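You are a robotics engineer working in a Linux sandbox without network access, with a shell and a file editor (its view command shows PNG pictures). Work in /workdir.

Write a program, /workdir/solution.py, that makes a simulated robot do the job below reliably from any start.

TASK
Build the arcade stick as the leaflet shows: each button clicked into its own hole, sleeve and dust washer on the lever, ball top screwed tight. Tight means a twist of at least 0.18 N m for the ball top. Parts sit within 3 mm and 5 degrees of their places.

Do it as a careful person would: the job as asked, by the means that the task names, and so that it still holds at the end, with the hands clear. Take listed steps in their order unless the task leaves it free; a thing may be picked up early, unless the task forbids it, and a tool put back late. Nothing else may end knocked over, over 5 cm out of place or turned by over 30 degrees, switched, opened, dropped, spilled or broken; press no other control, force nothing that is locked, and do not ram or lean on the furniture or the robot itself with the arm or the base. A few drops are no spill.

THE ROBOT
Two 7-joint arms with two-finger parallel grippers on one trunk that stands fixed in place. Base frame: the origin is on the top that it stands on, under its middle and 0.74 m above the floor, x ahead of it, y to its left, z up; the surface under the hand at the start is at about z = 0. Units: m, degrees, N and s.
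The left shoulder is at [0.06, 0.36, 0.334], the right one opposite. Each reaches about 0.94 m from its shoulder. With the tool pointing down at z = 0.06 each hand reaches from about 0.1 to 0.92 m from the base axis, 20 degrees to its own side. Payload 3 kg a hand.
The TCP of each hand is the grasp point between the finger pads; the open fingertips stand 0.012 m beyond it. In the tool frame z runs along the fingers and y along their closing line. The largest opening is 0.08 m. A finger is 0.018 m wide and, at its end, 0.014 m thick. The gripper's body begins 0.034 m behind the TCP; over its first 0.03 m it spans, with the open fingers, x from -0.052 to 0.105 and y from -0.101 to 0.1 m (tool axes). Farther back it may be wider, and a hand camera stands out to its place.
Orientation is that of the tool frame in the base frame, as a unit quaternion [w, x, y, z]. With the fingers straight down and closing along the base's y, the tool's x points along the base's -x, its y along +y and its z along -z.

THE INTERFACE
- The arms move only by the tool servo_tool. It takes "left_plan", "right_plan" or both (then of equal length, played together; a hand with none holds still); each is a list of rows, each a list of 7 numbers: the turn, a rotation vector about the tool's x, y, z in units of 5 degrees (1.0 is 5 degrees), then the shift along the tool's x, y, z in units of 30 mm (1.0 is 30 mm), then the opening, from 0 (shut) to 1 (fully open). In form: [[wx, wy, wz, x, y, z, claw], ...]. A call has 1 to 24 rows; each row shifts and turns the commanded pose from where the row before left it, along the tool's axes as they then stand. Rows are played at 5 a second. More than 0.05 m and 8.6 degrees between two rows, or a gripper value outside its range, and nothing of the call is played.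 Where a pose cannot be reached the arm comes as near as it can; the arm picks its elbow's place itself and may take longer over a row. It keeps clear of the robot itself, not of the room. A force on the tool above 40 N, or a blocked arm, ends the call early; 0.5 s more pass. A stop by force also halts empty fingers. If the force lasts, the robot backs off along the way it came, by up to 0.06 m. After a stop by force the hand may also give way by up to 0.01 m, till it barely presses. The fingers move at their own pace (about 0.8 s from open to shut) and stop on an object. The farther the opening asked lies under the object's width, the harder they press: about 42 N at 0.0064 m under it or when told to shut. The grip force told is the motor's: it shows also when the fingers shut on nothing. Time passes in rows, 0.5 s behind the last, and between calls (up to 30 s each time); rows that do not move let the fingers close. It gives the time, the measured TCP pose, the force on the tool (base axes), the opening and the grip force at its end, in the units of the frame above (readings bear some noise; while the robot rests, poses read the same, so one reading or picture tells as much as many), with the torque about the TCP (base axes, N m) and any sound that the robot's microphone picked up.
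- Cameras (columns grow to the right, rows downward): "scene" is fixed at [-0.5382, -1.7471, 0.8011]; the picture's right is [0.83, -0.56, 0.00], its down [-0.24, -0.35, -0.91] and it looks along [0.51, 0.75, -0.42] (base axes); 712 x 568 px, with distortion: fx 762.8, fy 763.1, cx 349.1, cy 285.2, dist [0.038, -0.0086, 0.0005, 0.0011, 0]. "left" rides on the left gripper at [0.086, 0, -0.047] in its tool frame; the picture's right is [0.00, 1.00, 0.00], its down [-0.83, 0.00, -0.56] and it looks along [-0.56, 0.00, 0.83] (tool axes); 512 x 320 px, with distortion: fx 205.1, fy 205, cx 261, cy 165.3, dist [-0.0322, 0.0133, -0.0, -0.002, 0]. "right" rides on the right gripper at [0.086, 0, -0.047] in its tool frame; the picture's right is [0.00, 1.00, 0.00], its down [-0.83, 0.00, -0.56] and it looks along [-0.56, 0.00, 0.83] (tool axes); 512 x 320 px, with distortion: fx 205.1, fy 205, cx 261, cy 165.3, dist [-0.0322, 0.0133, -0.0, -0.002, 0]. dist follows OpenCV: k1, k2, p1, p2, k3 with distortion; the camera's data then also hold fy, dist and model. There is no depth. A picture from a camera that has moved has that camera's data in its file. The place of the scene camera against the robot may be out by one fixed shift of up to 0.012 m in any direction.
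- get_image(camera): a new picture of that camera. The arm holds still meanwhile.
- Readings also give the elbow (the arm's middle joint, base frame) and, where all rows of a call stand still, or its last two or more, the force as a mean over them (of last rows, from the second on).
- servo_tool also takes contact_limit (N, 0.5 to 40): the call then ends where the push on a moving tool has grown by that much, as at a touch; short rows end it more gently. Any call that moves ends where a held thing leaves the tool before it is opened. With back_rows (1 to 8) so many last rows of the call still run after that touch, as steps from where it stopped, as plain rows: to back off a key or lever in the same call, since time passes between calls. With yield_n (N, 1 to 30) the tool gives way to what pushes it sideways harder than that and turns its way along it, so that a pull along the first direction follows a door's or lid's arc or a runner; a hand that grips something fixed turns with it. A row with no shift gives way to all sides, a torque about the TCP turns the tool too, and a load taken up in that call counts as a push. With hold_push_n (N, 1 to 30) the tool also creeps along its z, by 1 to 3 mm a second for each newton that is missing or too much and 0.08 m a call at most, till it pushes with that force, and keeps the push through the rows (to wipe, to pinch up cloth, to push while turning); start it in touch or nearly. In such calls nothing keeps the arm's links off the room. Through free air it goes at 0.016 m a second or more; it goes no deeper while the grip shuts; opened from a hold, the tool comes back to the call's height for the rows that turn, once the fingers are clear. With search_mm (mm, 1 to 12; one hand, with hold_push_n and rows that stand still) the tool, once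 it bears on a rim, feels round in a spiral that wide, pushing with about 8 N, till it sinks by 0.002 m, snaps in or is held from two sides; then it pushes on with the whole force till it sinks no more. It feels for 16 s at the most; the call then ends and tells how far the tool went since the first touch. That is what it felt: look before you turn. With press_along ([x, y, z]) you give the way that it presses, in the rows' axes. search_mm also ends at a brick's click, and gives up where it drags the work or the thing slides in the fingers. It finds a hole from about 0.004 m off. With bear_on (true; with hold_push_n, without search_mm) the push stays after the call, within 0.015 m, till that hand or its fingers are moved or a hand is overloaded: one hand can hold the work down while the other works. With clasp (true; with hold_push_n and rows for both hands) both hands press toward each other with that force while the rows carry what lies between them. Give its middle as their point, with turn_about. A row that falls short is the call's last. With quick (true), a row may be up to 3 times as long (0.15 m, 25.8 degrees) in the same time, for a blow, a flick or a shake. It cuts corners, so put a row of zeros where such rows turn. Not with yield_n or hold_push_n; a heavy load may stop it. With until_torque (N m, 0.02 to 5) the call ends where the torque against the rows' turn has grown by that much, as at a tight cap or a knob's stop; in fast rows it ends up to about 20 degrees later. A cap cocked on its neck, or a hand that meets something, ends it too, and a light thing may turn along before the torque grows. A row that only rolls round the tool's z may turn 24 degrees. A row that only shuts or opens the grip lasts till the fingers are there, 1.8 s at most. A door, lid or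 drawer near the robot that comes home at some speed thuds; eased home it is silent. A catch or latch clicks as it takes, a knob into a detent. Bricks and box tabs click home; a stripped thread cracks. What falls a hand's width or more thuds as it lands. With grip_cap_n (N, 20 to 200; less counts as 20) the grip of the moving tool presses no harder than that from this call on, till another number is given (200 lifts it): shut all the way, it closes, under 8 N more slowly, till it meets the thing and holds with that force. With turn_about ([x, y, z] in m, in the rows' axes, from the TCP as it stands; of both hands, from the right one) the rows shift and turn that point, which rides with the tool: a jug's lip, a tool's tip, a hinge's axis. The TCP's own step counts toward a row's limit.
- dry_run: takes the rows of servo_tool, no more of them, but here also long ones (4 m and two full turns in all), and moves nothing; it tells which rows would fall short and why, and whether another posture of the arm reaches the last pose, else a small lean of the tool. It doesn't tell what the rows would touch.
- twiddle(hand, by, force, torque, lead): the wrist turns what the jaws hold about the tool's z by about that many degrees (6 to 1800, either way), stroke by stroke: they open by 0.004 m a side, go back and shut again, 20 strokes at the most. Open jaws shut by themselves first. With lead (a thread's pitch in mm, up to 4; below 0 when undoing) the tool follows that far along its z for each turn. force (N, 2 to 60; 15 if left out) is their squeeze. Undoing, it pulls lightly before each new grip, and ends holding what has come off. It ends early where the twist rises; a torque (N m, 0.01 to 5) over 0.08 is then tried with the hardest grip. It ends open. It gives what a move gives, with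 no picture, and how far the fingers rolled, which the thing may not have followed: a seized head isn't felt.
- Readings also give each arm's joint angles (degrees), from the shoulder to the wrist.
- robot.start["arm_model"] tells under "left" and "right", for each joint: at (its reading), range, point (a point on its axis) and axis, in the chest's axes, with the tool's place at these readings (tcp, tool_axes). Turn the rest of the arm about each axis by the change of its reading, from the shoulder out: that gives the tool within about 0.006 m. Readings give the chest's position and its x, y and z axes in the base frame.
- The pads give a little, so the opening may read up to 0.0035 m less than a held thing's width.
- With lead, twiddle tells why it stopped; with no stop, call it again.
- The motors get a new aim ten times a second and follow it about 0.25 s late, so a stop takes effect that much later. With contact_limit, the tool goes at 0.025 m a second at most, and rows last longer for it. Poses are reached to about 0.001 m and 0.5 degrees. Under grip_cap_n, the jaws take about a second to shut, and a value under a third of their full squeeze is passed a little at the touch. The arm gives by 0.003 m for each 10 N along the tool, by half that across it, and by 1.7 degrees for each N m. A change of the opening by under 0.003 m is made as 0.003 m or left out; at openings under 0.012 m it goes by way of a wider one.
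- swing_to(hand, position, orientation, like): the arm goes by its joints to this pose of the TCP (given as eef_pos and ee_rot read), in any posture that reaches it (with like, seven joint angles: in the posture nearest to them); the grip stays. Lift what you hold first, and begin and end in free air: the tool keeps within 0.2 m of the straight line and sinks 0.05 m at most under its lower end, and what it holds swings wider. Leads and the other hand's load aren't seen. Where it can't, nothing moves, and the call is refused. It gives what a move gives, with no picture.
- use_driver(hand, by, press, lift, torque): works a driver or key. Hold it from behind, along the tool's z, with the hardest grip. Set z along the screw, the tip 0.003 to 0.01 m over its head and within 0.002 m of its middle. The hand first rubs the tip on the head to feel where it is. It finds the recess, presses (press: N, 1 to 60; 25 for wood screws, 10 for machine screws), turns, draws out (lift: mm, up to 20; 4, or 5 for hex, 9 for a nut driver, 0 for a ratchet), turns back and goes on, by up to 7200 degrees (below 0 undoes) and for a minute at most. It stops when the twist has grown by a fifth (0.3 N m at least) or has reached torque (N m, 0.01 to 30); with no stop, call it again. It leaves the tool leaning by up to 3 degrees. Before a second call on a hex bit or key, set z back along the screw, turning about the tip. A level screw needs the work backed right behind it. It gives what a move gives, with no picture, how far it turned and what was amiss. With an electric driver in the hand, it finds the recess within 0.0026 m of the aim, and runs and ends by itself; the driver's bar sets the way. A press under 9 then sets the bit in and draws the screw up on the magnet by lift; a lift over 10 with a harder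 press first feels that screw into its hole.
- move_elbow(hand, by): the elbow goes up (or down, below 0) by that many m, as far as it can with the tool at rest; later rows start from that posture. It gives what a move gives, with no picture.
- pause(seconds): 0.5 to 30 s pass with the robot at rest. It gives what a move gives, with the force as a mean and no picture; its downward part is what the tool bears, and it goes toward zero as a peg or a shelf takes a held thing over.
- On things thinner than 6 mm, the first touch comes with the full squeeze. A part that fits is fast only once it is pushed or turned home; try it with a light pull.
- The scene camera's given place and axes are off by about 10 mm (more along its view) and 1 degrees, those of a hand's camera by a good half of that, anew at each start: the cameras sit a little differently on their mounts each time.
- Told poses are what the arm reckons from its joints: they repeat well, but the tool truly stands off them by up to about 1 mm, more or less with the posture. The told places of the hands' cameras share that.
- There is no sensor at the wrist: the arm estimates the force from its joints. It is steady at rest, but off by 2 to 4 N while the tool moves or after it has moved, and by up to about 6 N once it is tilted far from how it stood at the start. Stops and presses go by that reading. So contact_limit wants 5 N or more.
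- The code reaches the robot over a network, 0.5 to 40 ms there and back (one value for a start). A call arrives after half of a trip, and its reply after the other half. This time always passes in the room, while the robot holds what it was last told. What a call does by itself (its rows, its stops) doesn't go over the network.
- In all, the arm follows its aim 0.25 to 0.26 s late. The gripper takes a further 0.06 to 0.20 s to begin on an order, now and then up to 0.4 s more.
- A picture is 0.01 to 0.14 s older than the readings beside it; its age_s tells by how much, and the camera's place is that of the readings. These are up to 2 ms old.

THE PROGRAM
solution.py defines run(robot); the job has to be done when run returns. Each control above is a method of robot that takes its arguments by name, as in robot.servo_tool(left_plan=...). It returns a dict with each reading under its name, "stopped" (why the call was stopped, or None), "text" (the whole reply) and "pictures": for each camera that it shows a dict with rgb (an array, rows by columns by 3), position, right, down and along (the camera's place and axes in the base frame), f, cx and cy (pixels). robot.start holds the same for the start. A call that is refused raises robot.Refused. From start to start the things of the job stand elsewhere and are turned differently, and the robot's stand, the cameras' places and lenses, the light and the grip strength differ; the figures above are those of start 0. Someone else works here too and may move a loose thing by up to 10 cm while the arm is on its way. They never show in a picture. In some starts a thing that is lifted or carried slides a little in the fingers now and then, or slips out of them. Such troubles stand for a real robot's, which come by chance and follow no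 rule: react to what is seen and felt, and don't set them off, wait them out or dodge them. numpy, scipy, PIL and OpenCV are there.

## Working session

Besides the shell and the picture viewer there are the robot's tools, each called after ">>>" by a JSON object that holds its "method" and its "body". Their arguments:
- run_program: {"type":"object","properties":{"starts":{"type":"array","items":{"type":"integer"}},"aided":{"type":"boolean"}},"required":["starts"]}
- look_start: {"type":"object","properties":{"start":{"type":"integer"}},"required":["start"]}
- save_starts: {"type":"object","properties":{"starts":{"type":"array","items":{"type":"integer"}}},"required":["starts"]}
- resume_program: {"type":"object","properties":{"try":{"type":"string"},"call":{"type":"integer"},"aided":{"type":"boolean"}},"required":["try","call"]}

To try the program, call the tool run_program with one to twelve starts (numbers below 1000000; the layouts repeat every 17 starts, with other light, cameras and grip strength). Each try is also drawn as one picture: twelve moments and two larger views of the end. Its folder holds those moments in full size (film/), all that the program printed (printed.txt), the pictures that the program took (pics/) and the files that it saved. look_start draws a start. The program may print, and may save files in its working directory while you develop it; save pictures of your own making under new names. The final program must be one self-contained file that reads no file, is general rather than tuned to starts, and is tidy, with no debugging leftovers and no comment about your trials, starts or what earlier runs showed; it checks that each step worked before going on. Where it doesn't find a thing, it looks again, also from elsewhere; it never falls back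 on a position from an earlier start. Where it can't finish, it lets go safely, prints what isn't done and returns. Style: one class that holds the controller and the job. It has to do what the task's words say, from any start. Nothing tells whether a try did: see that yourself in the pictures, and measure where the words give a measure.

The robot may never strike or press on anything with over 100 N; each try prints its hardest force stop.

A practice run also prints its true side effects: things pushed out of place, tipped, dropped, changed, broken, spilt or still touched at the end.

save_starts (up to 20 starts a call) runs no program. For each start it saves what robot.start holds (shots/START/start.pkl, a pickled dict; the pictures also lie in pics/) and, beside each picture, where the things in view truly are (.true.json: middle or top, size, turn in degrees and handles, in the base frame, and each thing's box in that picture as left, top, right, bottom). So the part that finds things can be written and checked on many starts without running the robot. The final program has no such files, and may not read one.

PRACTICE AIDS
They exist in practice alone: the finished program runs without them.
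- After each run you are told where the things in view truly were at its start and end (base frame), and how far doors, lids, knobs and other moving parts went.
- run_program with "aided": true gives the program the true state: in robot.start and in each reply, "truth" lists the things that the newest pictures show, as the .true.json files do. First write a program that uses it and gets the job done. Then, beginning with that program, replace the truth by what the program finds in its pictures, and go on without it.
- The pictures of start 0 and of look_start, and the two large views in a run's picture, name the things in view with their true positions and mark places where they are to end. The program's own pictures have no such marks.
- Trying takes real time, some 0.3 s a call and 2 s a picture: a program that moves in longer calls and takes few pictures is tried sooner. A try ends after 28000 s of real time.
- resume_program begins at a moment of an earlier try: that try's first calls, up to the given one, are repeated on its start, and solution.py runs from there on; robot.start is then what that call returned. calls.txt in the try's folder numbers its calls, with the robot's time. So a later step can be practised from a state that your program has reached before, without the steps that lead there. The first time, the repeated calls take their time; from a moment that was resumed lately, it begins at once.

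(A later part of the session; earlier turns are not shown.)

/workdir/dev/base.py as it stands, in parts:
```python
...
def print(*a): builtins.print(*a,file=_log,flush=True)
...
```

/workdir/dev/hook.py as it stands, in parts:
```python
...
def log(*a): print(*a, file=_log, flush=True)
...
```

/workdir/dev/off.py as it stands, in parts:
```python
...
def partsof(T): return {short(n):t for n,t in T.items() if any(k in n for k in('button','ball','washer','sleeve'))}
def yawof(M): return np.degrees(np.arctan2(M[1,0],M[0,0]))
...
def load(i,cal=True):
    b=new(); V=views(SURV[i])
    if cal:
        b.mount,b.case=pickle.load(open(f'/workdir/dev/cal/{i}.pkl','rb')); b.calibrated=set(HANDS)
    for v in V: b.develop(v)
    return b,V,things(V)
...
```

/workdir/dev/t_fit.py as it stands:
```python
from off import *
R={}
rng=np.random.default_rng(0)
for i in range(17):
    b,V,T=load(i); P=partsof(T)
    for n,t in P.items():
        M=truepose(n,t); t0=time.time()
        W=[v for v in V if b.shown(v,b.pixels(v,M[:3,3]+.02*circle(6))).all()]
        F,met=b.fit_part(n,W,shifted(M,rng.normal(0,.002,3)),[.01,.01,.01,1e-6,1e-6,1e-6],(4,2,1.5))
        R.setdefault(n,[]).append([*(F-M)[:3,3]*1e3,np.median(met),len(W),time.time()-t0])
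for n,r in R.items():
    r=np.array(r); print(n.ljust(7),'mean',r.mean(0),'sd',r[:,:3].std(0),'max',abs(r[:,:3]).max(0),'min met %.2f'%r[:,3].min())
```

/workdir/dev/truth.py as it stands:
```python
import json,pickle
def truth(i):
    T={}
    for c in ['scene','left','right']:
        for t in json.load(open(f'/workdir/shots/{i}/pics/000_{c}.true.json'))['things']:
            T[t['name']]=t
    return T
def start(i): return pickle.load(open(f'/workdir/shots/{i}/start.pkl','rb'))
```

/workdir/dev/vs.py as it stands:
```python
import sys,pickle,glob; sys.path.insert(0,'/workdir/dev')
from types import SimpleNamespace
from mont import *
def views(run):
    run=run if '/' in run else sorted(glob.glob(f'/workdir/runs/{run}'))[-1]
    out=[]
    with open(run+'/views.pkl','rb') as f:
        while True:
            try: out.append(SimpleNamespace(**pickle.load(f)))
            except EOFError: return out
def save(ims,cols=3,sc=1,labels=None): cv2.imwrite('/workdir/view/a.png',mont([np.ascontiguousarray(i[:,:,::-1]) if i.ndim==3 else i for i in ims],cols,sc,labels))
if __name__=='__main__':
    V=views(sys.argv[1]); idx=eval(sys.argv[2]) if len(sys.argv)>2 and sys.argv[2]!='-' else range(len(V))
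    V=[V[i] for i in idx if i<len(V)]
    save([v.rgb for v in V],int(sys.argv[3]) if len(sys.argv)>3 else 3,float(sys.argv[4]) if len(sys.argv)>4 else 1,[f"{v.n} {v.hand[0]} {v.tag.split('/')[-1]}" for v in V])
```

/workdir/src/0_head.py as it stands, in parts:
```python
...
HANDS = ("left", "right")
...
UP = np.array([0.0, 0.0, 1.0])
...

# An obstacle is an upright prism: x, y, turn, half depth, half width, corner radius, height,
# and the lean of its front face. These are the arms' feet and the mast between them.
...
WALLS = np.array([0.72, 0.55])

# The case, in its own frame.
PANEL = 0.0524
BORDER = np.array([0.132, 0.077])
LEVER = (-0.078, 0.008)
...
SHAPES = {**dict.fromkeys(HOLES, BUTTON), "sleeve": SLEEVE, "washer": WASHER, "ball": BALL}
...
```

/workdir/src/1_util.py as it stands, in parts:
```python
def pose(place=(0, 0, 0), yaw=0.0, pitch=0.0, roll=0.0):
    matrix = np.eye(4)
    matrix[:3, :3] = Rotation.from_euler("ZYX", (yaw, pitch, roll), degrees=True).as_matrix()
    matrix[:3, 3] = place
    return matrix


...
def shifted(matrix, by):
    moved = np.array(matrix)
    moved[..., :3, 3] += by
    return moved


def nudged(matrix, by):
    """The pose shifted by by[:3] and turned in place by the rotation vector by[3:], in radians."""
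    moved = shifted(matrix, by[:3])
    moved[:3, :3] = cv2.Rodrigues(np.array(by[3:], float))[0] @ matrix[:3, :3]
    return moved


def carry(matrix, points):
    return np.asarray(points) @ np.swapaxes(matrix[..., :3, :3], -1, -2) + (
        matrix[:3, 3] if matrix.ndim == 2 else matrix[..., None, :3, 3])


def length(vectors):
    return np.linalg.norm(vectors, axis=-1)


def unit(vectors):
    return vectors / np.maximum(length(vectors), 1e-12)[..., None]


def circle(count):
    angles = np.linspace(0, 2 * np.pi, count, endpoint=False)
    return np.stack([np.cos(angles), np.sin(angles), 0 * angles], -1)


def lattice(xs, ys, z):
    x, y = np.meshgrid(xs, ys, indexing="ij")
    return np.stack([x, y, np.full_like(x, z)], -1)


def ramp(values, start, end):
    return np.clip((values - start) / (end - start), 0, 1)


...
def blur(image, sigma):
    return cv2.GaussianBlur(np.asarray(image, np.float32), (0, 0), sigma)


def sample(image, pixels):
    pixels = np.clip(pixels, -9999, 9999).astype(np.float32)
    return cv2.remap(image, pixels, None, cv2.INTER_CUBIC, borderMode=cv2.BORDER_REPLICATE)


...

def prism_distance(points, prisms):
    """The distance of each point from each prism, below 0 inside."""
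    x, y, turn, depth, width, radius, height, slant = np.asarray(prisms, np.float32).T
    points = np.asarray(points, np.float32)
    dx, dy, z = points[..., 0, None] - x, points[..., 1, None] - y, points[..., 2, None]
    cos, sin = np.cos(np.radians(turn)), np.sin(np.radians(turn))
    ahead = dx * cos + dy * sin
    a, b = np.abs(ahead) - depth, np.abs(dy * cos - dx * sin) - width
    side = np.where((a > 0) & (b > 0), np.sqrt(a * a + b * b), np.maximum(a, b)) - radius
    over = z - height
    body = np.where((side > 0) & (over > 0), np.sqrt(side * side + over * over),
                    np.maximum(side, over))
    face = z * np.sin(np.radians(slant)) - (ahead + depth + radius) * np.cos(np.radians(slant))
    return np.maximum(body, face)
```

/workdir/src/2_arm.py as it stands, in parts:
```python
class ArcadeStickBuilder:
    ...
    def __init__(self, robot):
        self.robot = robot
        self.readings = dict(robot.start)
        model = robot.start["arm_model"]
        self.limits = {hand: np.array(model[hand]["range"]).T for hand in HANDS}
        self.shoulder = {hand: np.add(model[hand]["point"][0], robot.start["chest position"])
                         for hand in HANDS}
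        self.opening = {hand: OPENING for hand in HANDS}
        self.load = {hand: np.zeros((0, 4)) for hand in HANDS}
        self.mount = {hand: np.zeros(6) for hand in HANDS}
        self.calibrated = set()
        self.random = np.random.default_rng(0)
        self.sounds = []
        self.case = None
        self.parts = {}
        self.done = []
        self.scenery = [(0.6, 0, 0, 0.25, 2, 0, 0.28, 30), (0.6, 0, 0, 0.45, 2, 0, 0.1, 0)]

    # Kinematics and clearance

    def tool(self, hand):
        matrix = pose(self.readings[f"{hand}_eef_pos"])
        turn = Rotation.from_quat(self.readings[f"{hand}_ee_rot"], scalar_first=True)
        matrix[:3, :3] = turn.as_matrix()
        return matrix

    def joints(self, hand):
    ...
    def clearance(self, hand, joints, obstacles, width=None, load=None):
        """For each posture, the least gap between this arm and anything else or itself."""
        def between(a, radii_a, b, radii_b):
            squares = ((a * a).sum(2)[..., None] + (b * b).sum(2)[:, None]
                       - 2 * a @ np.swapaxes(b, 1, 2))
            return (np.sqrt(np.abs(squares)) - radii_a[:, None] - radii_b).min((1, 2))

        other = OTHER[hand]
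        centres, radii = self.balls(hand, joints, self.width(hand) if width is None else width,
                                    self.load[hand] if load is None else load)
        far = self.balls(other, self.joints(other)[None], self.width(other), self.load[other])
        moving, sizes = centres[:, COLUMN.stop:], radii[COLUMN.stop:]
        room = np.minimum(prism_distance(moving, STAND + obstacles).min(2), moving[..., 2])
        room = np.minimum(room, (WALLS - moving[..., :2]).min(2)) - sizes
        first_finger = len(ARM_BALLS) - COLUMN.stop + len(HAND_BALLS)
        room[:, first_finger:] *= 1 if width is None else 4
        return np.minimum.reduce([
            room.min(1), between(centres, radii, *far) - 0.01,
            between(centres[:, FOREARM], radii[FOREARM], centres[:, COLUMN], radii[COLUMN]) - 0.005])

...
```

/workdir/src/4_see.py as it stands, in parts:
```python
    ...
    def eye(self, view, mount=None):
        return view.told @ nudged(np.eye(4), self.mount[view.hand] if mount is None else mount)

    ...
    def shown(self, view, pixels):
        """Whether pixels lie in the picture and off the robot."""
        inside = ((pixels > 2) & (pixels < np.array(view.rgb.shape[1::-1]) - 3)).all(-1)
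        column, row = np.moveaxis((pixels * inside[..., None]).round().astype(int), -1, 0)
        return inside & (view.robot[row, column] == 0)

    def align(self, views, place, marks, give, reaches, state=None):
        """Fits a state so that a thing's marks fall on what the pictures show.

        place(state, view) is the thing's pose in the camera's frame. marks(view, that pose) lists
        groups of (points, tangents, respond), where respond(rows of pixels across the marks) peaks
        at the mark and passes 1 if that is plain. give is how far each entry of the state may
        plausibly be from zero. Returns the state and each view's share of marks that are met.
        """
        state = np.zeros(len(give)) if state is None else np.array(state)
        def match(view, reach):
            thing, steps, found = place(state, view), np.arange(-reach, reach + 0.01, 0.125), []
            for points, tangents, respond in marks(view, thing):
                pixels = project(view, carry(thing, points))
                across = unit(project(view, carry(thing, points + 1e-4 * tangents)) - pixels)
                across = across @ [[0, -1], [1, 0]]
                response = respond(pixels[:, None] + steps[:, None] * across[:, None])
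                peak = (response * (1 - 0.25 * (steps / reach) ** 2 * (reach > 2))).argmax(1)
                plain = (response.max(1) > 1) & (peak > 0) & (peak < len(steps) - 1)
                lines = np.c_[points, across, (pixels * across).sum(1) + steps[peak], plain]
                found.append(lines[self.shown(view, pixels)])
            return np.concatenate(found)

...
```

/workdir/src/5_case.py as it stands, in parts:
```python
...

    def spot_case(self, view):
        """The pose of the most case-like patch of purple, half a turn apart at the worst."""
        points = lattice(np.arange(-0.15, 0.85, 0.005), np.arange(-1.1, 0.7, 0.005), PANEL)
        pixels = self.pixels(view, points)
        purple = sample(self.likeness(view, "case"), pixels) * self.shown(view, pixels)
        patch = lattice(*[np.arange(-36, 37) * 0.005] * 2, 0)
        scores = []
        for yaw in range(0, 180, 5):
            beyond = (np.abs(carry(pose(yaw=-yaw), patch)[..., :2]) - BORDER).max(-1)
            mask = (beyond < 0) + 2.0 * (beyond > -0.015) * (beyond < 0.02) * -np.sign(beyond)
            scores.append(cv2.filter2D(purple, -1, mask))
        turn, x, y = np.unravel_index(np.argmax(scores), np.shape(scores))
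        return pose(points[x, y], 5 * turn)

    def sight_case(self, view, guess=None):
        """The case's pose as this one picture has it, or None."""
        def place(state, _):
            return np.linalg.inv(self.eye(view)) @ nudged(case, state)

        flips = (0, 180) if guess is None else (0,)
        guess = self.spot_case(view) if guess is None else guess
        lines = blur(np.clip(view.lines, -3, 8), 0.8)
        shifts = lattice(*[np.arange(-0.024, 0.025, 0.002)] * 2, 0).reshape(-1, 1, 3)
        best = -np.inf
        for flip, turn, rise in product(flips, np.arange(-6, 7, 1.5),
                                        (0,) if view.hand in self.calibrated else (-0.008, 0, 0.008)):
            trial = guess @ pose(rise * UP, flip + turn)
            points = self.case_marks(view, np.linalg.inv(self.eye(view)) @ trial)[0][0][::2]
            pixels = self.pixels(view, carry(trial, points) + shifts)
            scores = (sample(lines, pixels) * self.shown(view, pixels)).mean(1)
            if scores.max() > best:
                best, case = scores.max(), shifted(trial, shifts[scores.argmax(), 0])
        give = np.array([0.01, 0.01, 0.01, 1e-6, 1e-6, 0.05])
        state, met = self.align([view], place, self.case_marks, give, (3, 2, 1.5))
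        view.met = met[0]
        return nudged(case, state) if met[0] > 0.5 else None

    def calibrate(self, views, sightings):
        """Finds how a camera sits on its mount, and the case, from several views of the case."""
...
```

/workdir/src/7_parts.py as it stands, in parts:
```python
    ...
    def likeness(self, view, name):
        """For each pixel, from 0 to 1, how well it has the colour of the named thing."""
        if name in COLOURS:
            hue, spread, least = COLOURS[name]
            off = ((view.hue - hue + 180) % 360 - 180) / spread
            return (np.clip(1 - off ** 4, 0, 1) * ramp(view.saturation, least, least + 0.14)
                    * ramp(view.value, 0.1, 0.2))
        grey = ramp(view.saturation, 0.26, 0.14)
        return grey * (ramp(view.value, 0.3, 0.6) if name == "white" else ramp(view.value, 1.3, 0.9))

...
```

View /workdir/view/a.png

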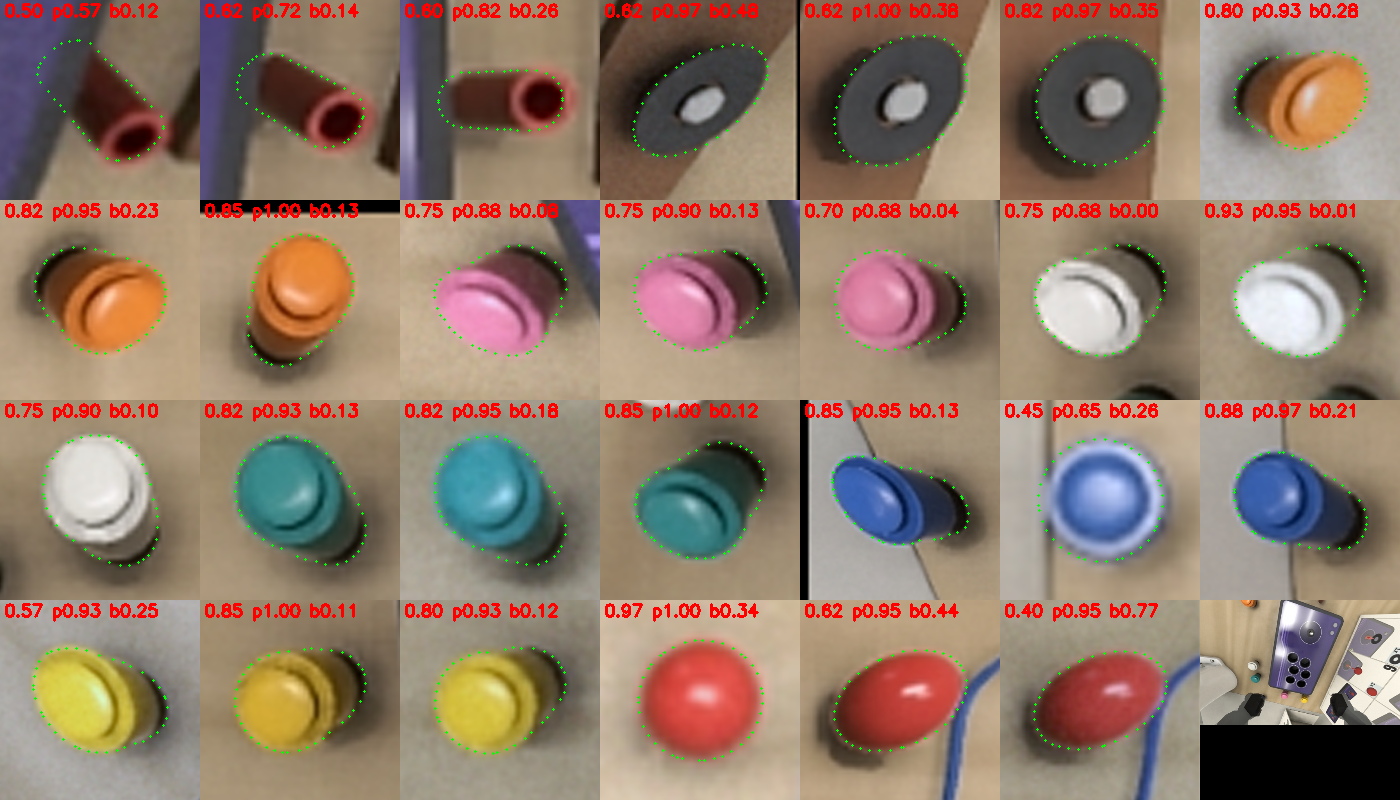

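```bash
cd /workdir/dev; cat > t_cal.py <<'E'
from off import *
def cal(b,views,S,loose):
    m,case,_=b.calibrate(views,S)
    if not loose: return m,case,None
    ids={id(v):k for k,v in enumerate(views)}
    def place(s,v):
        k=12+3*ids[id(v)]; return np.linalg.inv(shifted(b.eye(v,s[:6]),s[k:k+3]))@nudged(case,s[6:12])
    give=np.array([0.008]*3+[0.01]*3+[0.02,0.02,2e-4,1e-6,1e-6,0.05]+[loose]*3*len(views))
    s,met=b.align(views,place,b.case_marks,give,(2,1.5),np.r_[m,np.zeros(len(give)-6)])
    return s[:6],nudged(case,s[6:12]),s[12:].reshape(-1,3)
D={}
for i in range(17):
    b,V,T=load(i,False); f=f'/tmp/S{i}.pkl'
    if not os.path.exists(f): pickle.dump([b.sight_case(v) for v in V],open(f,'wb'))
    S=pickle.load(open(f,'rb')); c=T['arcade stick case']
    for loose in(0,.0002,.0006):
        M={};C={}
        for h in HANDS:
            ids=[k for k,v in enumerate(V) if v.hand==h and S[k] is not None]
            M[h],C[h],o=cal(b,[V[k] for k in ids],[S[k] for k in ids],loose)
            if i in(2,3) and loose==.0006: print(i,h,M[h][:3]*1e3,np.degrees(M[h][3:]),'\n',o.T*1e3)
        D.setdefault(loose,[]).append([yawof(C['left'])-yawof(C['right']),*(C['left']-C['right'])[:2,3]*1e3,*(C['right'][:2,3]-c['centre'][:2])*1e3])
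        if loose==.0006: pickle.dump((M,C['right']),open(f'/workdir/dev/cal/{i}.pkl','wb'))
for k,d in D.items(): print(k,np.sqrt(np.mean(np.square(d),0)))
E
python3 t_cal.py; python3 t_fit.py 2>&1 | tail -12
```

```text
2 left [-0.65 -6.92 11.59] [-0.2  -0.3   0.24] 
 [[-0.09 -0.2   0.05 -0.06  0.02  0.18  0.09]
 [ 0.09 -0.1  -0.2   0.09 -0.19  0.03  0.29]
 [-0.07  0.13  0.15  0.18 -0.1  -0.17 -0.23]]
2 right [7.34 0.22 2.94] [ 0.26 -0.36  0.38] 
 [[-0.01  0.11  0.06 -0.07  0.06 -0.2  -0.01  0.05]
 [-0.04 -0.28 -0.05 -0.2   0.17  0.13  0.28 -0.01]
 [ 0.05 -0.14  0.09  0.06  0.21 -0.08 -0.11  0.  ]]
3 left [-3.33  0.26  1.18] [0.55 0.09 0.7 ] 
 [[-0.18  0.44 -0.44 -0.15  1.01 -0.66 -0.03]
 [ 0.63  0.56  0.09 -0.44 -0.28 -0.47 -0.09]
 [-0.23 -0.06 -0.09  0.12  0.5   0.15 -0.08]]
3 right [-5.5  -3.61  5.46] [-0.33 -0.61 -0.37] 
 [[ 0.05  0.08  0.1  -0.03 -0.24 -0.1  -0.04  0.19]
 [ 0.04  0.14 -0.09 -0.1  -0.01  0.1  -0.03 -0.04]
 [ 0.1   0.06  0.03  0.06 -0.15  0.06  0.02 -0.17]]
0 [0.14 0.69 0.71 0.62 0.61]
0.0002 [0.13 0.71 0.72 0.64 0.6 ]
0.0006 [0.12 0.7  0.74 0.66 0.59]
sleeve  mean [-0.    0.08 -1.58  0.57 10.12  0.23] sd [0.55 0.76 1.03] max [1.13 1.95 3.77] min met 0.41
washer  mean [-0.28  0.08  0.88  0.65 11.29  0.08] sd [0.53 0.68 0.53] max [1.43 1.32 1.64] min met 0.56
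orange  mean [-0.03 -0.47 -0.18  0.71  9.59  0.26] sd [0.52 0.66 0.65] max [0.88 1.68 1.36] min met 0.45
pink    mean [-0.11 -0.55  0.13  0.65 10.12  0.24] sd [0.77 0.59 0.64] max [1.56 1.67 1.2 ] min met 0.45
white   mean [-0.29 -0.4   0.44  0.73  9.82  0.09] sd [0.67 0.69 1.03] max [1.35 2.   2.44] min met 0.54
teal    mean [ 0.04 -0.4  -0.1   0.75  9.47  0.46] sd [0.73 0.5  0.72] max [1.4  1.22 1.81] min met 0.51
blue    mean [-0.06 -0.41  0.13  0.73 11.06  0.2 ] sd [0.7  0.43 0.66] max [1.43 1.42 1.5 ] min met 0.57
yellow  mean [-0.11 -0.35  0.26  0.71 10.35  0.58] sd [0.63 0.56 0.6 ] max [1.13 1.46 1.18] min met 0.45
ball    mean [-0.29  0.44 -0.75  0.64  9.18  0.23] sd [0.81 0.74 0.84] max [1.96 1.75 2.08] min met 0.57
```

```bash
cd /workdir
python3 - <<'E'
s=open('/workdir/src/1_util.py').read()
a=s.index('def prism_distance(')
s=s[:a]+'''def prism(middle, halves, rounding=0.0):
    """An obstacle: a box with these half sizes about a pose, its edges along z rounded."""
    return np.r_[np.linalg.inv(middle)[:3].ravel(), halves, rounding].astype(np.float32)


def prism_distance(points, prisms):
    """The distance of each point from each prism, below 0 inside."""
    def joined(a, b):
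        return np.where((a > 0) & (b > 0), np.sqrt(a * a + b * b), np.maximum(a, b))

    points, rows = np.asarray(points, np.float32), np.transpose(prisms)
    x, y, z = (np.abs(points @ rows[4 * k:4 * k + 3] + rows[4 * k + 3]) - rows[12 + k]
               for k in range(3))
    return joined(joined(x + rows[15], y + rows[15]) - rows[15], z)


'''
open('/workdir/src/1_util.py','w').write(s)
s=open('/workdir/src/0_head.py').read()
a=s.index('# An obstacle is'); b=s.index('WALLS =')
s=s[:a]+'''# The arms' feet and the mast between them: place, pitch, half sizes and rounding. They include
# the distance that the robot itself keeps from them.
STAND = [((0.06, y, 0), 0, (0.08, 0.08, 0.15), 0.08) for y in (-0.36, 0.36)] + [
    ((0.01, y, 0), 0, (0.13, 0.095, 0.06), 0.085) for y in (-0.36, 0.36)] + [
    ((-0.03, 0, 0), 0, (0.06, 0.06, 0.11), 0.06), ((-0.05, 0, 0), 0, (0.095, 0.035, 0.118), 0.01),
    ((-0.01, 0, 0), -14, (0.035, 0.035, 1.3), 0.035)]
'''+s[b:]
s=s.replace("BORDER = np.array([0.132, 0.077])","CASE = np.array([0.14, 0.085, PANEL])")
s=s.replace("# The case, in its own frame.","""# Half sizes of the leaflets, which lean back, and of the block with three pegs.
LEAFLET, LEAFLET_PITCH = np.array([0.1525, 0.21, 0.003]), -60
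BLOCK = np.array([0.095, 0.03, 0.01])

# The case, in its own frame; its origin is the middle of the panel.""")
open('/workdir/src/0_head.py','w').write(s)
s=open('/workdir/src/2_arm.py').read()
a=s.index('        self.scenery ='); b=s.index('    # Kinematics')
s=s[:a]+'''        self.leaflets = []
        self.stand = [prism(pose(place, 0, pitch), halves, rounding)
                      for place, pitch, halves, rounding in STAND]
        self.scenery = [prism(pose((0.8, 0, 0)), (0.8 - front, 2, height))
                        for front, height in ((0.1, 0.1), (0.4, 0.19), (0.45, 0.29))]

'''+s[b:]
s=s.replace("STAND + obstacles","self.stand + obstacles")
open('/workdir/src/2_arm.py','w').write(s)
s=open('/workdir/src/4_see.py').read()
s=s.replace('''    def align(''','''    def gather(self, views, points, images):
        """The mean of the images at each point, over the views that see it, and how many do."""
        total, count = 0, 0
        for view, image in zip(views, images):
            pixels = self.pixels(view, points)
            seen = self.shown(view, pixels) & ~self.hidden(view, points)
            total, count = total + sample(image, pixels) * seen, count + seen
        return total / np.maximum(count, 1), count

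    def hidden(self, view, points):
        """Whether the panel or a leaflet lies between the camera and each point."""
        behind = np.zeros(np.shape(points)[:-1], bool)
        plates = [] if self.case is None else [(shifted(self.case, -0.003 * UP), CASE)]
        for plate, halves in plates + [(leaflet, LEAFLET) for leaflet in self.leaflets]:
            eye, ends = (carry(np.linalg.inv(plate), ends) for ends in (self.eye(view)[:3, 3], points))
            beyond = ends[..., 2:] / eye[2]
            crossing = (ends - eye * beyond) / np.maximum(1 - beyond, 1)
            behind |= (beyond[..., 0] < 0) & (np.abs(crossing) < halves + 0.002).all(-1)
        return behind

    def spot(self, views, name, halves, height):
        """The pose of the level rectangle that is most like the named thing, and its score."""
        points = lattice(np.arange(-0.15, 0.85, 0.005), np.arange(-1.1, 0.7, 0.005), height)
        like = self.gather(views, points, [self.likeness(view, name) for view in views])[0]
        patch, scores = lattice(*[np.arange(-36, 37) * 0.005] * 2, 0), []
        for yaw in range(0, 180, 5):
            beyond = (np.abs(carry(pose(yaw=-yaw), patch)) - halves)[..., :2].max(-1)
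            inside, around = beyond < 0, (beyond >= 0) & (beyond < 0.02)
            scores.append(cv2.filter2D(like, -1, inside / inside.sum() - around / around.sum()))
        turn, x, y = np.unravel_index(np.argmax(scores), np.shape(scores))
        return pose(points[x, y], 5 * turn), np.max(scores)

    def align(''')
s=s.replace("found.append(lines[self.shown(view, pixels)])","""hidden = self.hidden(view, carry(self.eye(view) @ thing, points))
                found.append(lines[self.shown(view, pixels) & ~hidden])""")
open('/workdir/src/4_see.py','w').write(s)
s=open('/workdir/src/5_case.py').read()
a=s.index('    def spot_case('); b=s.index('    def sight_case(')
s=s[:a]+s[b:]
s=s.replace("self.spot_case(view) if",'self.spot([view], "case", CASE - 0.008, PANEL)[0] if')
open('/workdir/src/5_case.py','w').write(s)
E
cat > src/6_room.py <<'E'
    # Finding what is in the way

    def leaflet_marks(self, view, _):
        """The rim of a white leaflet."""
        def respond(pixels):
            half = 4 * (pixels[:, 1:2] - pixels[:, :1])
            step = sample(paper, pixels - 1.5 * half) - sample(paper, pixels + 1.5 * half)
            return 25 * np.minimum(step, sample(paper, pixels - 3 * half)
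                                   - sample(paper, pixels + 6 * half))

        paper = blur(view.image[..., 2] / view.image.mean(), 0.5)
        corners = np.array([(1, 1, 0), (1, -1, 0), (-1, -1, 0), (-1, 1, 0), (1, 1, 0)]) * LEAFLET
        rim = np.linspace(corners[:-1], corners[1:], 22)[1:-1].reshape(-1, 3)
        return [(rim, np.tile(unit(np.diff(corners, axis=0)), (20, 1)), respond)]

    def find_leaflets(self, views):
        """The poses of the leaflets that face the robot."""
        def place(state, view):
            return np.linalg.inv(self.eye(view)) @ nudged(plate, state)

        cell, rises = 0.004, np.linspace(-1, 1, 9)
        xs, ys = np.arange(0.2, 0.8, cell), np.arange(-1.5, 0.8, cell)
        height = -LEAFLET[0] * np.sin(np.radians(LEAFLET_PITCH))
        papers = [cv2.morphologyEx(blur(view.image[..., 2] / view.image.mean(), 0.5),
                                   cv2.MORPH_CLOSE, np.ones((3, 3))) for view in views]
        slopes = np.zeros((len(rises), 2, len(xs), len(ys)))
        for slope, rise in zip(slopes, rises):
            count = 0.5
            for view, paper in zip(views, papers):
                pixels = self.pixels(view, lattice(xs, ys, height * (1 + rise)))
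                seen = self.shown(view, pixels)
                slope += np.clip(np.gradient(blur(sample(paper, pixels), 0.8)), -0.05, 0.05) * seen
                count = count + seen
            slope /= 0.05 * count
        marks = [(k, side, 1, -side) for k in range(len(rises)) for side in (-1, 1)] + [
            (k, side, 0, -rises[k]) for k in (0, -1) for side in np.linspace(-0.9, 0.9, 10)]
        yaws = np.arange(-20, 21, 2)
        scores = np.zeros((len(yaws), len(xs), len(ys)))
        for (score, yaw), (k, side, axis, sign) in product(zip(scores, yaws), marks):
            offset = carry(pose(yaw=yaw, pitch=LEAFLET_PITCH), LEAFLET * (rises[k], side, 0))[:2]
            score += sign * np.roll(slopes[k, axis], -np.round(offset / cell).astype(int), (0, 1))
        leaflets = []
        while scores.max() > 0.2 * len(marks):
            turn, x, y = np.unravel_index(scores.argmax(), scores.shape)
            plate = pose((xs[x], ys[y], height), yaws[turn], LEAFLET_PITCH)
            state, met = self.align(views, place, self.leaflet_marks,
                                    np.array([0.01, 0.01, 1e-6, 1e-6, 1e-6, 0.03]), (4, 2))
            leaflets.append(nudged(plate, state))
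            self.dbg.append((round(scores.max() / len(marks), 2), met.max().round(2)))
            scores[..., np.abs(ys - ys[y]) < 2 * LEAFLET[1] - 0.02] = 0
        return leaflets

E
cat > dev/t_leaf.py <<'E'
from off import *
for i in range(17):
    b,V,T=load(i); b.dbg=[]; t0=time.time(); W=[V[k] for k in(0,1,2,3,8,9,10)]
    L=b.find_leaflets(W); out=''
    for l,d in zip(L,b.dbg):
        n,t=min([(n,t) for n,t in T.items() if 'leaflet' in n or 'chart' in n],key=lambda x:length(l[:2,3]-x[1]['centre'][:2]))
        out+=f" | {n[:6]} {((l[:2,3]-t['centre'][:2])*1e3).round()} {yawof(l)-t['yaw']-90:.1f} s{d[0]} m{d[1]}"
    b.leaflets=L; B,s=b.spot(W,'block',BLOCK,.01); t=T['peg block']
    print(i,'%.1fs'%(time.time()-t0),out,'| block',((B[:2,3]-t['centre'][:2])*1e3).round(),round((yawof(B)-t['yaw'])%180-90),'%.2f'%s)
E
cd dev; python3 t_leaf.py 2>&1 | tail -20
```

```text
0 1.0s  | arcade [-19.  -2.] 0.1 s0.66 m0.92 | gamepa [-19.  -2.] 0.2 s0.5 m1.0 | wiring [-73.   7.] -0.9 s0.29 m0.5 | block [-5. -3.] 4 0.45
1 1.0s  | arcade [-20.   0.] 0.4 s0.74 m0.98 | gamepa [-20.  -0.] 0.3 s0.53 m0.98 | arcade [ 92. 604.] -3.9 s0.32 m0.33 | block [ 1. -0.] 0 0.72
2 1.0s  | arcade [-19.  -2.] -0.0 s0.78 m0.88 | gamepa [-20.  -1.] 0.1 s0.53 m0.98 | arcade [-28. 601.] -6.2 s0.27 m0.4 | block [-1. -1.] -4 0.59
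3 1.0s  | arcade [-20.  -3.] 0.1 s0.73 m0.61 | gamepa [-20.  -1.] 0.1 s0.53 m0.96 | arcade [ 59. 559.] -9.3 s0.27 m0.33 | block [-1. -0.] -1 0.58
4 1.0s  | arcade [-20.   1.] 0.6 s0.73 m0.75 | arcade [-124. -600.] 0.3 s0.51 m1.0 | arcade [102. 551.] -5.0 s0.31 m0.25 | block [ 2. -0.] 2 0.67
5 0.9s  | arcade [-19.   1.] -0.3 s0.77 m0.83 | gamepa [-21.  -1.] -0.1 s0.53 m0.93 | arcade [-24. 609.] 6.3 s0.29 m0.47 | block [-1. -3.] 0 0.72
6 0.8s  | arcade [-20.  -2.] 0.4 s0.69 m0.94 | arcade [-143. -460.] -2.8 s0.46 m1.0 | arcade [ 84. 690.] -7.7 s0.3 m0.21 | block [ 1. -3.] 1 0.68
7 0.8s  | arcade [-20.   0.] -0.0 s0.69 m0.73 | gamepa [-19.  -1.] 0.1 s0.52 m0.98 | arcade [ 74. 565.] -0.5 s0.29 m0.42 | block [ 2. -0.] -2 0.66
8 0.8s  | arcade [-19.   1.] 0.1 s0.69 m0.73 | gamepa [-20.  -1.] 0.0 s0.49 m0.98 | arcade [ 90. 621.] 1.0 s0.3 m0.2 | block [ 0. -0.] 0 0.56
9 0.8s  | arcade [-19.   0.] 0.4 s0.77 m0.65 | gamepa [-20.  -2.] 0.0 s0.5 m0.92 | arcade [ 29. 545.] 1.4 s0.28 m0.5 | block [ 0. -0.] -5 0.58
10 0.8s  | arcade [-19.  -3.] 0.1 s0.76 m0.89 | arcade [-147. -490.] -5.6 s0.5 m0.96 | arcade [ 81. 640.] -6.3 s0.33 m0.38 | block [0. 5.] 0 0.51
11 0.9s  | arcade [-21.  -1.] 0.3 s0.68 m0.96 | gamepa [-19.  -0.] 0.3 s0.5 m0.95 | wiring [-73.  91.] -5.8 s0.25 m0.33 | block [-2.  1.] -1 0.50
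12 0.9s  | arcade [-20.  -0.] 0.0 s0.73 m0.87 | gamepa [-21.  -1.] -0.1 s0.55 m0.98 | arcade [ 92. 570.] -4.5 s0.27 m0.26 | block [-2. -1.] -1 0.70
13 0.9s  | arcade [-20.   0.] 0.4 s0.78 m0.77 | arcade [-121. -569.] 3.2 s0.46 m1.0 | arcade [ 69. 557.] 4.2 s0.35 m0.64 | block [-3. -2.] 1 0.65
14 0.9s  | arcade [-19.   3.] 0.5 s0.75 m0.8 | gamepa [-20.  -2.] -0.0 s0.52 m0.98 | arcade [ 53. 562.] 6.8 s0.27 m0.58 | block [ 0. -2.] 2 0.72
15 0.9s  | arcade [-19.  -1.] 0.2 s0.79 m0.89 | gamepa [-20.  -2.] -0.1 s0.5 m1.0 | arcade [ 97. 596.] -5.8 s0.32 m0.26 | block [3. 1.] -3 0.64
16 0.9s  | arcade [-17.   1.] -0.5 s0.74 m0.71 | gamepa [-19.  -1.] 0.2 s0.53 m0.9 | arcade [ 71. 552.] 3.9 s0.33 m0.75 | block [ 0. -0.] 0 0.56
```

```bash
cd /workdir; python3 - <<'E'
s=open('/workdir/src/6_room.py').read()
s=s.replace("> 0.2 * len(marks)","> 0.37 * len(marks)").replace("            self.dbg.append((round(scores.max() / len(marks), 2), met.max().round(2)))\n","")
s=s.replace("""            state, met = self.align(views, place, self.leaflet_marks,
                                    np.array""","""            state, _ = self.align(views, place, self.leaflet_marks,
                                  np.array""")
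s+='''    def map_room(self, views):
        """Replaces the first, cautious idea of the room by what the views show."""
        self.leaflets = self.find_leaflets(views)
        self.scenery = []
        for plate in self.leaflets:
            prop = plate @ pose(pitch=-LEAFLET_PITCH) @ pose((0.06, 0, -plate[2, 3]))
            self.scenery += [prism(plate, LEAFLET), prism(prop, (0.06, 0.15, plate[2, 3] + 0.01))]
        points = lattice(np.arange(0.2, WALLS[0], 0.005), np.arange(-1, WALLS[1], 0.005), 0)
        bare, _ = self.gather(views, points, [self.likeness(view, "table") for view in views])
        known = [prism(self.case, CASE)] + [
            prism(plate @ pose(pitch=-LEAFLET_PITCH) @ pose((0.2, 0, 0)), (0.28, LEAFLET[1], 1))
            for plate in self.leaflets] + self.find_block(views)
        strange = (bare < 0.25) & (prism_distance(points, known).min(-1) > 0.01)
        strange = cv2.morphologyEx(strange.astype(np.uint8), cv2.MORPH_OPEN, np.ones((11, 11)))
        for first in range(0, len(points), 8):
            band = cv2.morphologyEx(strange[first:first + 8], cv2.MORPH_CLOSE, np.ones((1, 1)))
            for y, x, across, deep, _ in cv2.connectedComponentsWithStats(band)[2][1:]:
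                near, far = points[first + x, y], points[first + x + deep - 1, y + across - 1]
                height = np.interp(far[0], (0.55, 0.63), (0.07, 0.29))
                self.scenery.append(prism(pose((near + far) / 2), (far - near) / 2 + (0.003, 0.003, height)))

    def find_block(self, views):
        """Notes where the peg block stands, if the views show it."""
        middle, score = self.spot(views, "block", BLOCK, BLOCK[2])
        self.block = [prism(shifted(middle, -BLOCK[2] * UP), BLOCK)] + [
            prism(middle @ pose((x, 0, 0)), (0.008, 0.008, 0.017), 0.008) for x in (-0.07, 0.07)]
        self.block *= bool(score > 0.3)
        return self.block

'''
s=s.replace("cv2.morphologyEx(strange[first:first + 8], cv2.MORPH_CLOSE, np.ones((1, 1)))","strange[first:first + 8]")
open('/workdir/src/6_room.py','w').write(s)
s=open('/workdir/src/7_parts.py').read()
s=s.replace('''        grey = ramp(''','''        if name == "table":
            most = np.where(np.abs(view.hue - 36) < 12, 0.55, 0.15)
            return (view.saturation < most) * ramp(view.value, 0.6, 0.8)
        grey = ramp(''')
s+='''    def candidates(self, name, views):
        """The likeliest places of a loose part, best first: blobs of its colour and size."""
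        shape, sizes = SHAPES[name], 2.5 * 1.4 ** np.arange(8)
        blobs = []
        for view in views:
            like = self.likeness(view, name)
            if name in ("white", "washer"):
                like = like * (ramp(view.value, 0.5, 1.7) if name == "white" else ramp(view.value, 0.1, 0.35))
            rows, columns = np.indices(like.shape)
            sights = np.stack([columns, rows, np.ones_like(rows)], -1) @ np.linalg.inv(view.lens).T
            eye = self.eye(view)
            size = (shape.size * view.lens[0, 0] * np.maximum(-sights @ eye[2, :3], 0.1)
                    / (eye[2, 3] - 0.03) * np.sqrt(length(sights)))
            steps = np.clip(np.log(size / sizes[0]) / np.log(1.4), 0, len(sizes) - 1).round()
            blob = np.zeros_like(like)
            for step in np.unique(steps).astype(int):
                soft = blur(like, 0.3 * sizes[step])
                around = np.sort([np.roll(soft, offset, (0, 1)) for offset in
                                  (1.7 * sizes[step] * circle(8)[:, :2]).round().astype(int)], 0)
                blob += (steps == step) * (blur(like, 0.6 * sizes[step]) - around[5:].mean(0))
            blobs.append(np.maximum(blob, 0))
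        points = lattice(np.arange(-0.05, WALLS[0], 0.004), np.arange(-1, WALLS[1], 0.004), 0)
        from_case = prism_distance(points + 0.01 * UP, [prism(self.case, CASE)])[..., 0]
        levels = [points + (height + PANEL * (from_case < 0))[..., None] * UP
                  for height in (0.004, 0.016, 0.026)]
        scores = np.array([mean * count / (count + 1.0) for mean, count in
                           (self.gather(views, level, blobs) for level in levels)])
        scores *= ramp(from_case, 0.8, 0.25) * (prism_distance(points, self.scenery).min(-1) > -0.01)
        found = []
        for _ in range(3):
            level, x, y = np.unravel_index(scores.argmax(), scores.shape)
            found.append((scores.max(), levels[level][x, y]))
            scores[:, length(points - points[x, y]) < 0.04] = 0
        return found

'''
open('/workdir/src/7_parts.py','w').write(s)
E
cat > dev/t_room.py <<'E'
from off import *
ims=[]; R={}
for i in range(17):
    b,V,T=load(i); W=[V[k] for k in(0,1,2,3,8,9,10)]; b.map_room(W)
    pts=lattice(np.arange(.72,0,-.004),np.arange(.55,-1,-.004),0)
    im=np.stack([b.gather(W,pts,[v.image[...,c].copy() for v in W])[0] for c in range(3)],-1).clip(0,255).astype(np.uint8)
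    for z,col in((.05,(255,0,0)),(.15,(0,0,255)),(.015,(0,255,0))):
        d=prism_distance(pts+z*UP,b.scenery if z>.02 else b.block).min(-1); im[abs(d)<.003]=col
    ims.append(im); t0=time.time()
    for n,t in partsof(T).items():
        F=b.candidates(n,W); ok=[length((p-t['centre'])[:2])<.012 for s,p in F]
        good=max([s for (s,p),o in zip(F,ok) if o]+[0]); bad=[(round(float(s),2),p) for (s,p),o in zip(F,ok) if not o][0]
        R.setdefault(n,[]).append((good,bad[0]))
        if good<bad[0]*1.3: print(i,n,t['centre'],'%.2f'%good,bad)
print(time.time()-t0)
for n,r in R.items(): print(n,np.percentile(r,[0,50,100],axis=0).T.ravel())
save(ims,4,1,list(range(17)))
E
cd dev; python3 t_room.py 2>&1 | tail -40
```

```text
1 sleeve [0.447, -0.222, 0.015] 0.29 (0.25, array([ 0.18, -0.04,  0.02]))
3 sleeve [0.197, -0.401, 0.015] 0.29 (0.29, array([ 0.2 , -0.24,  0.02]))
9 sleeve [0.288, 0.077, 0.025] 0.26 (0.25, array([0.33, 0.16, 0.02]))
12 sleeve [0.221, -0.11, 0.015] 0.32 (0.33, array([0.44, 0.14, 0.02]))
14 white [0.251, -0.45, 0.017] 0.12 (0.12, array([ 0.48, -0.27,  0.03]))
5.7410523891448975
sleeve [0.26 0.31 0.43 0.17 0.22 0.33]
washer [0.4  0.48 0.52 0.21 0.24 0.29]
orange [0.42 0.49 0.6  0.16 0.25 0.31]
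pink [0.46 0.56 0.61 0.01 0.06 0.18]
white [0.12 0.38 0.48 0.09 0.13 0.18]
teal [0.47 0.51 0.58 0.04 0.07 0.17]
blue [0.49 0.55 0.58 0.25 0.29 0.34]
yellow [0.51 0.59 0.62 0.   0.09 0.19]
ball [0.46 0.54 0.58 0.12 0.14 0.22]
```

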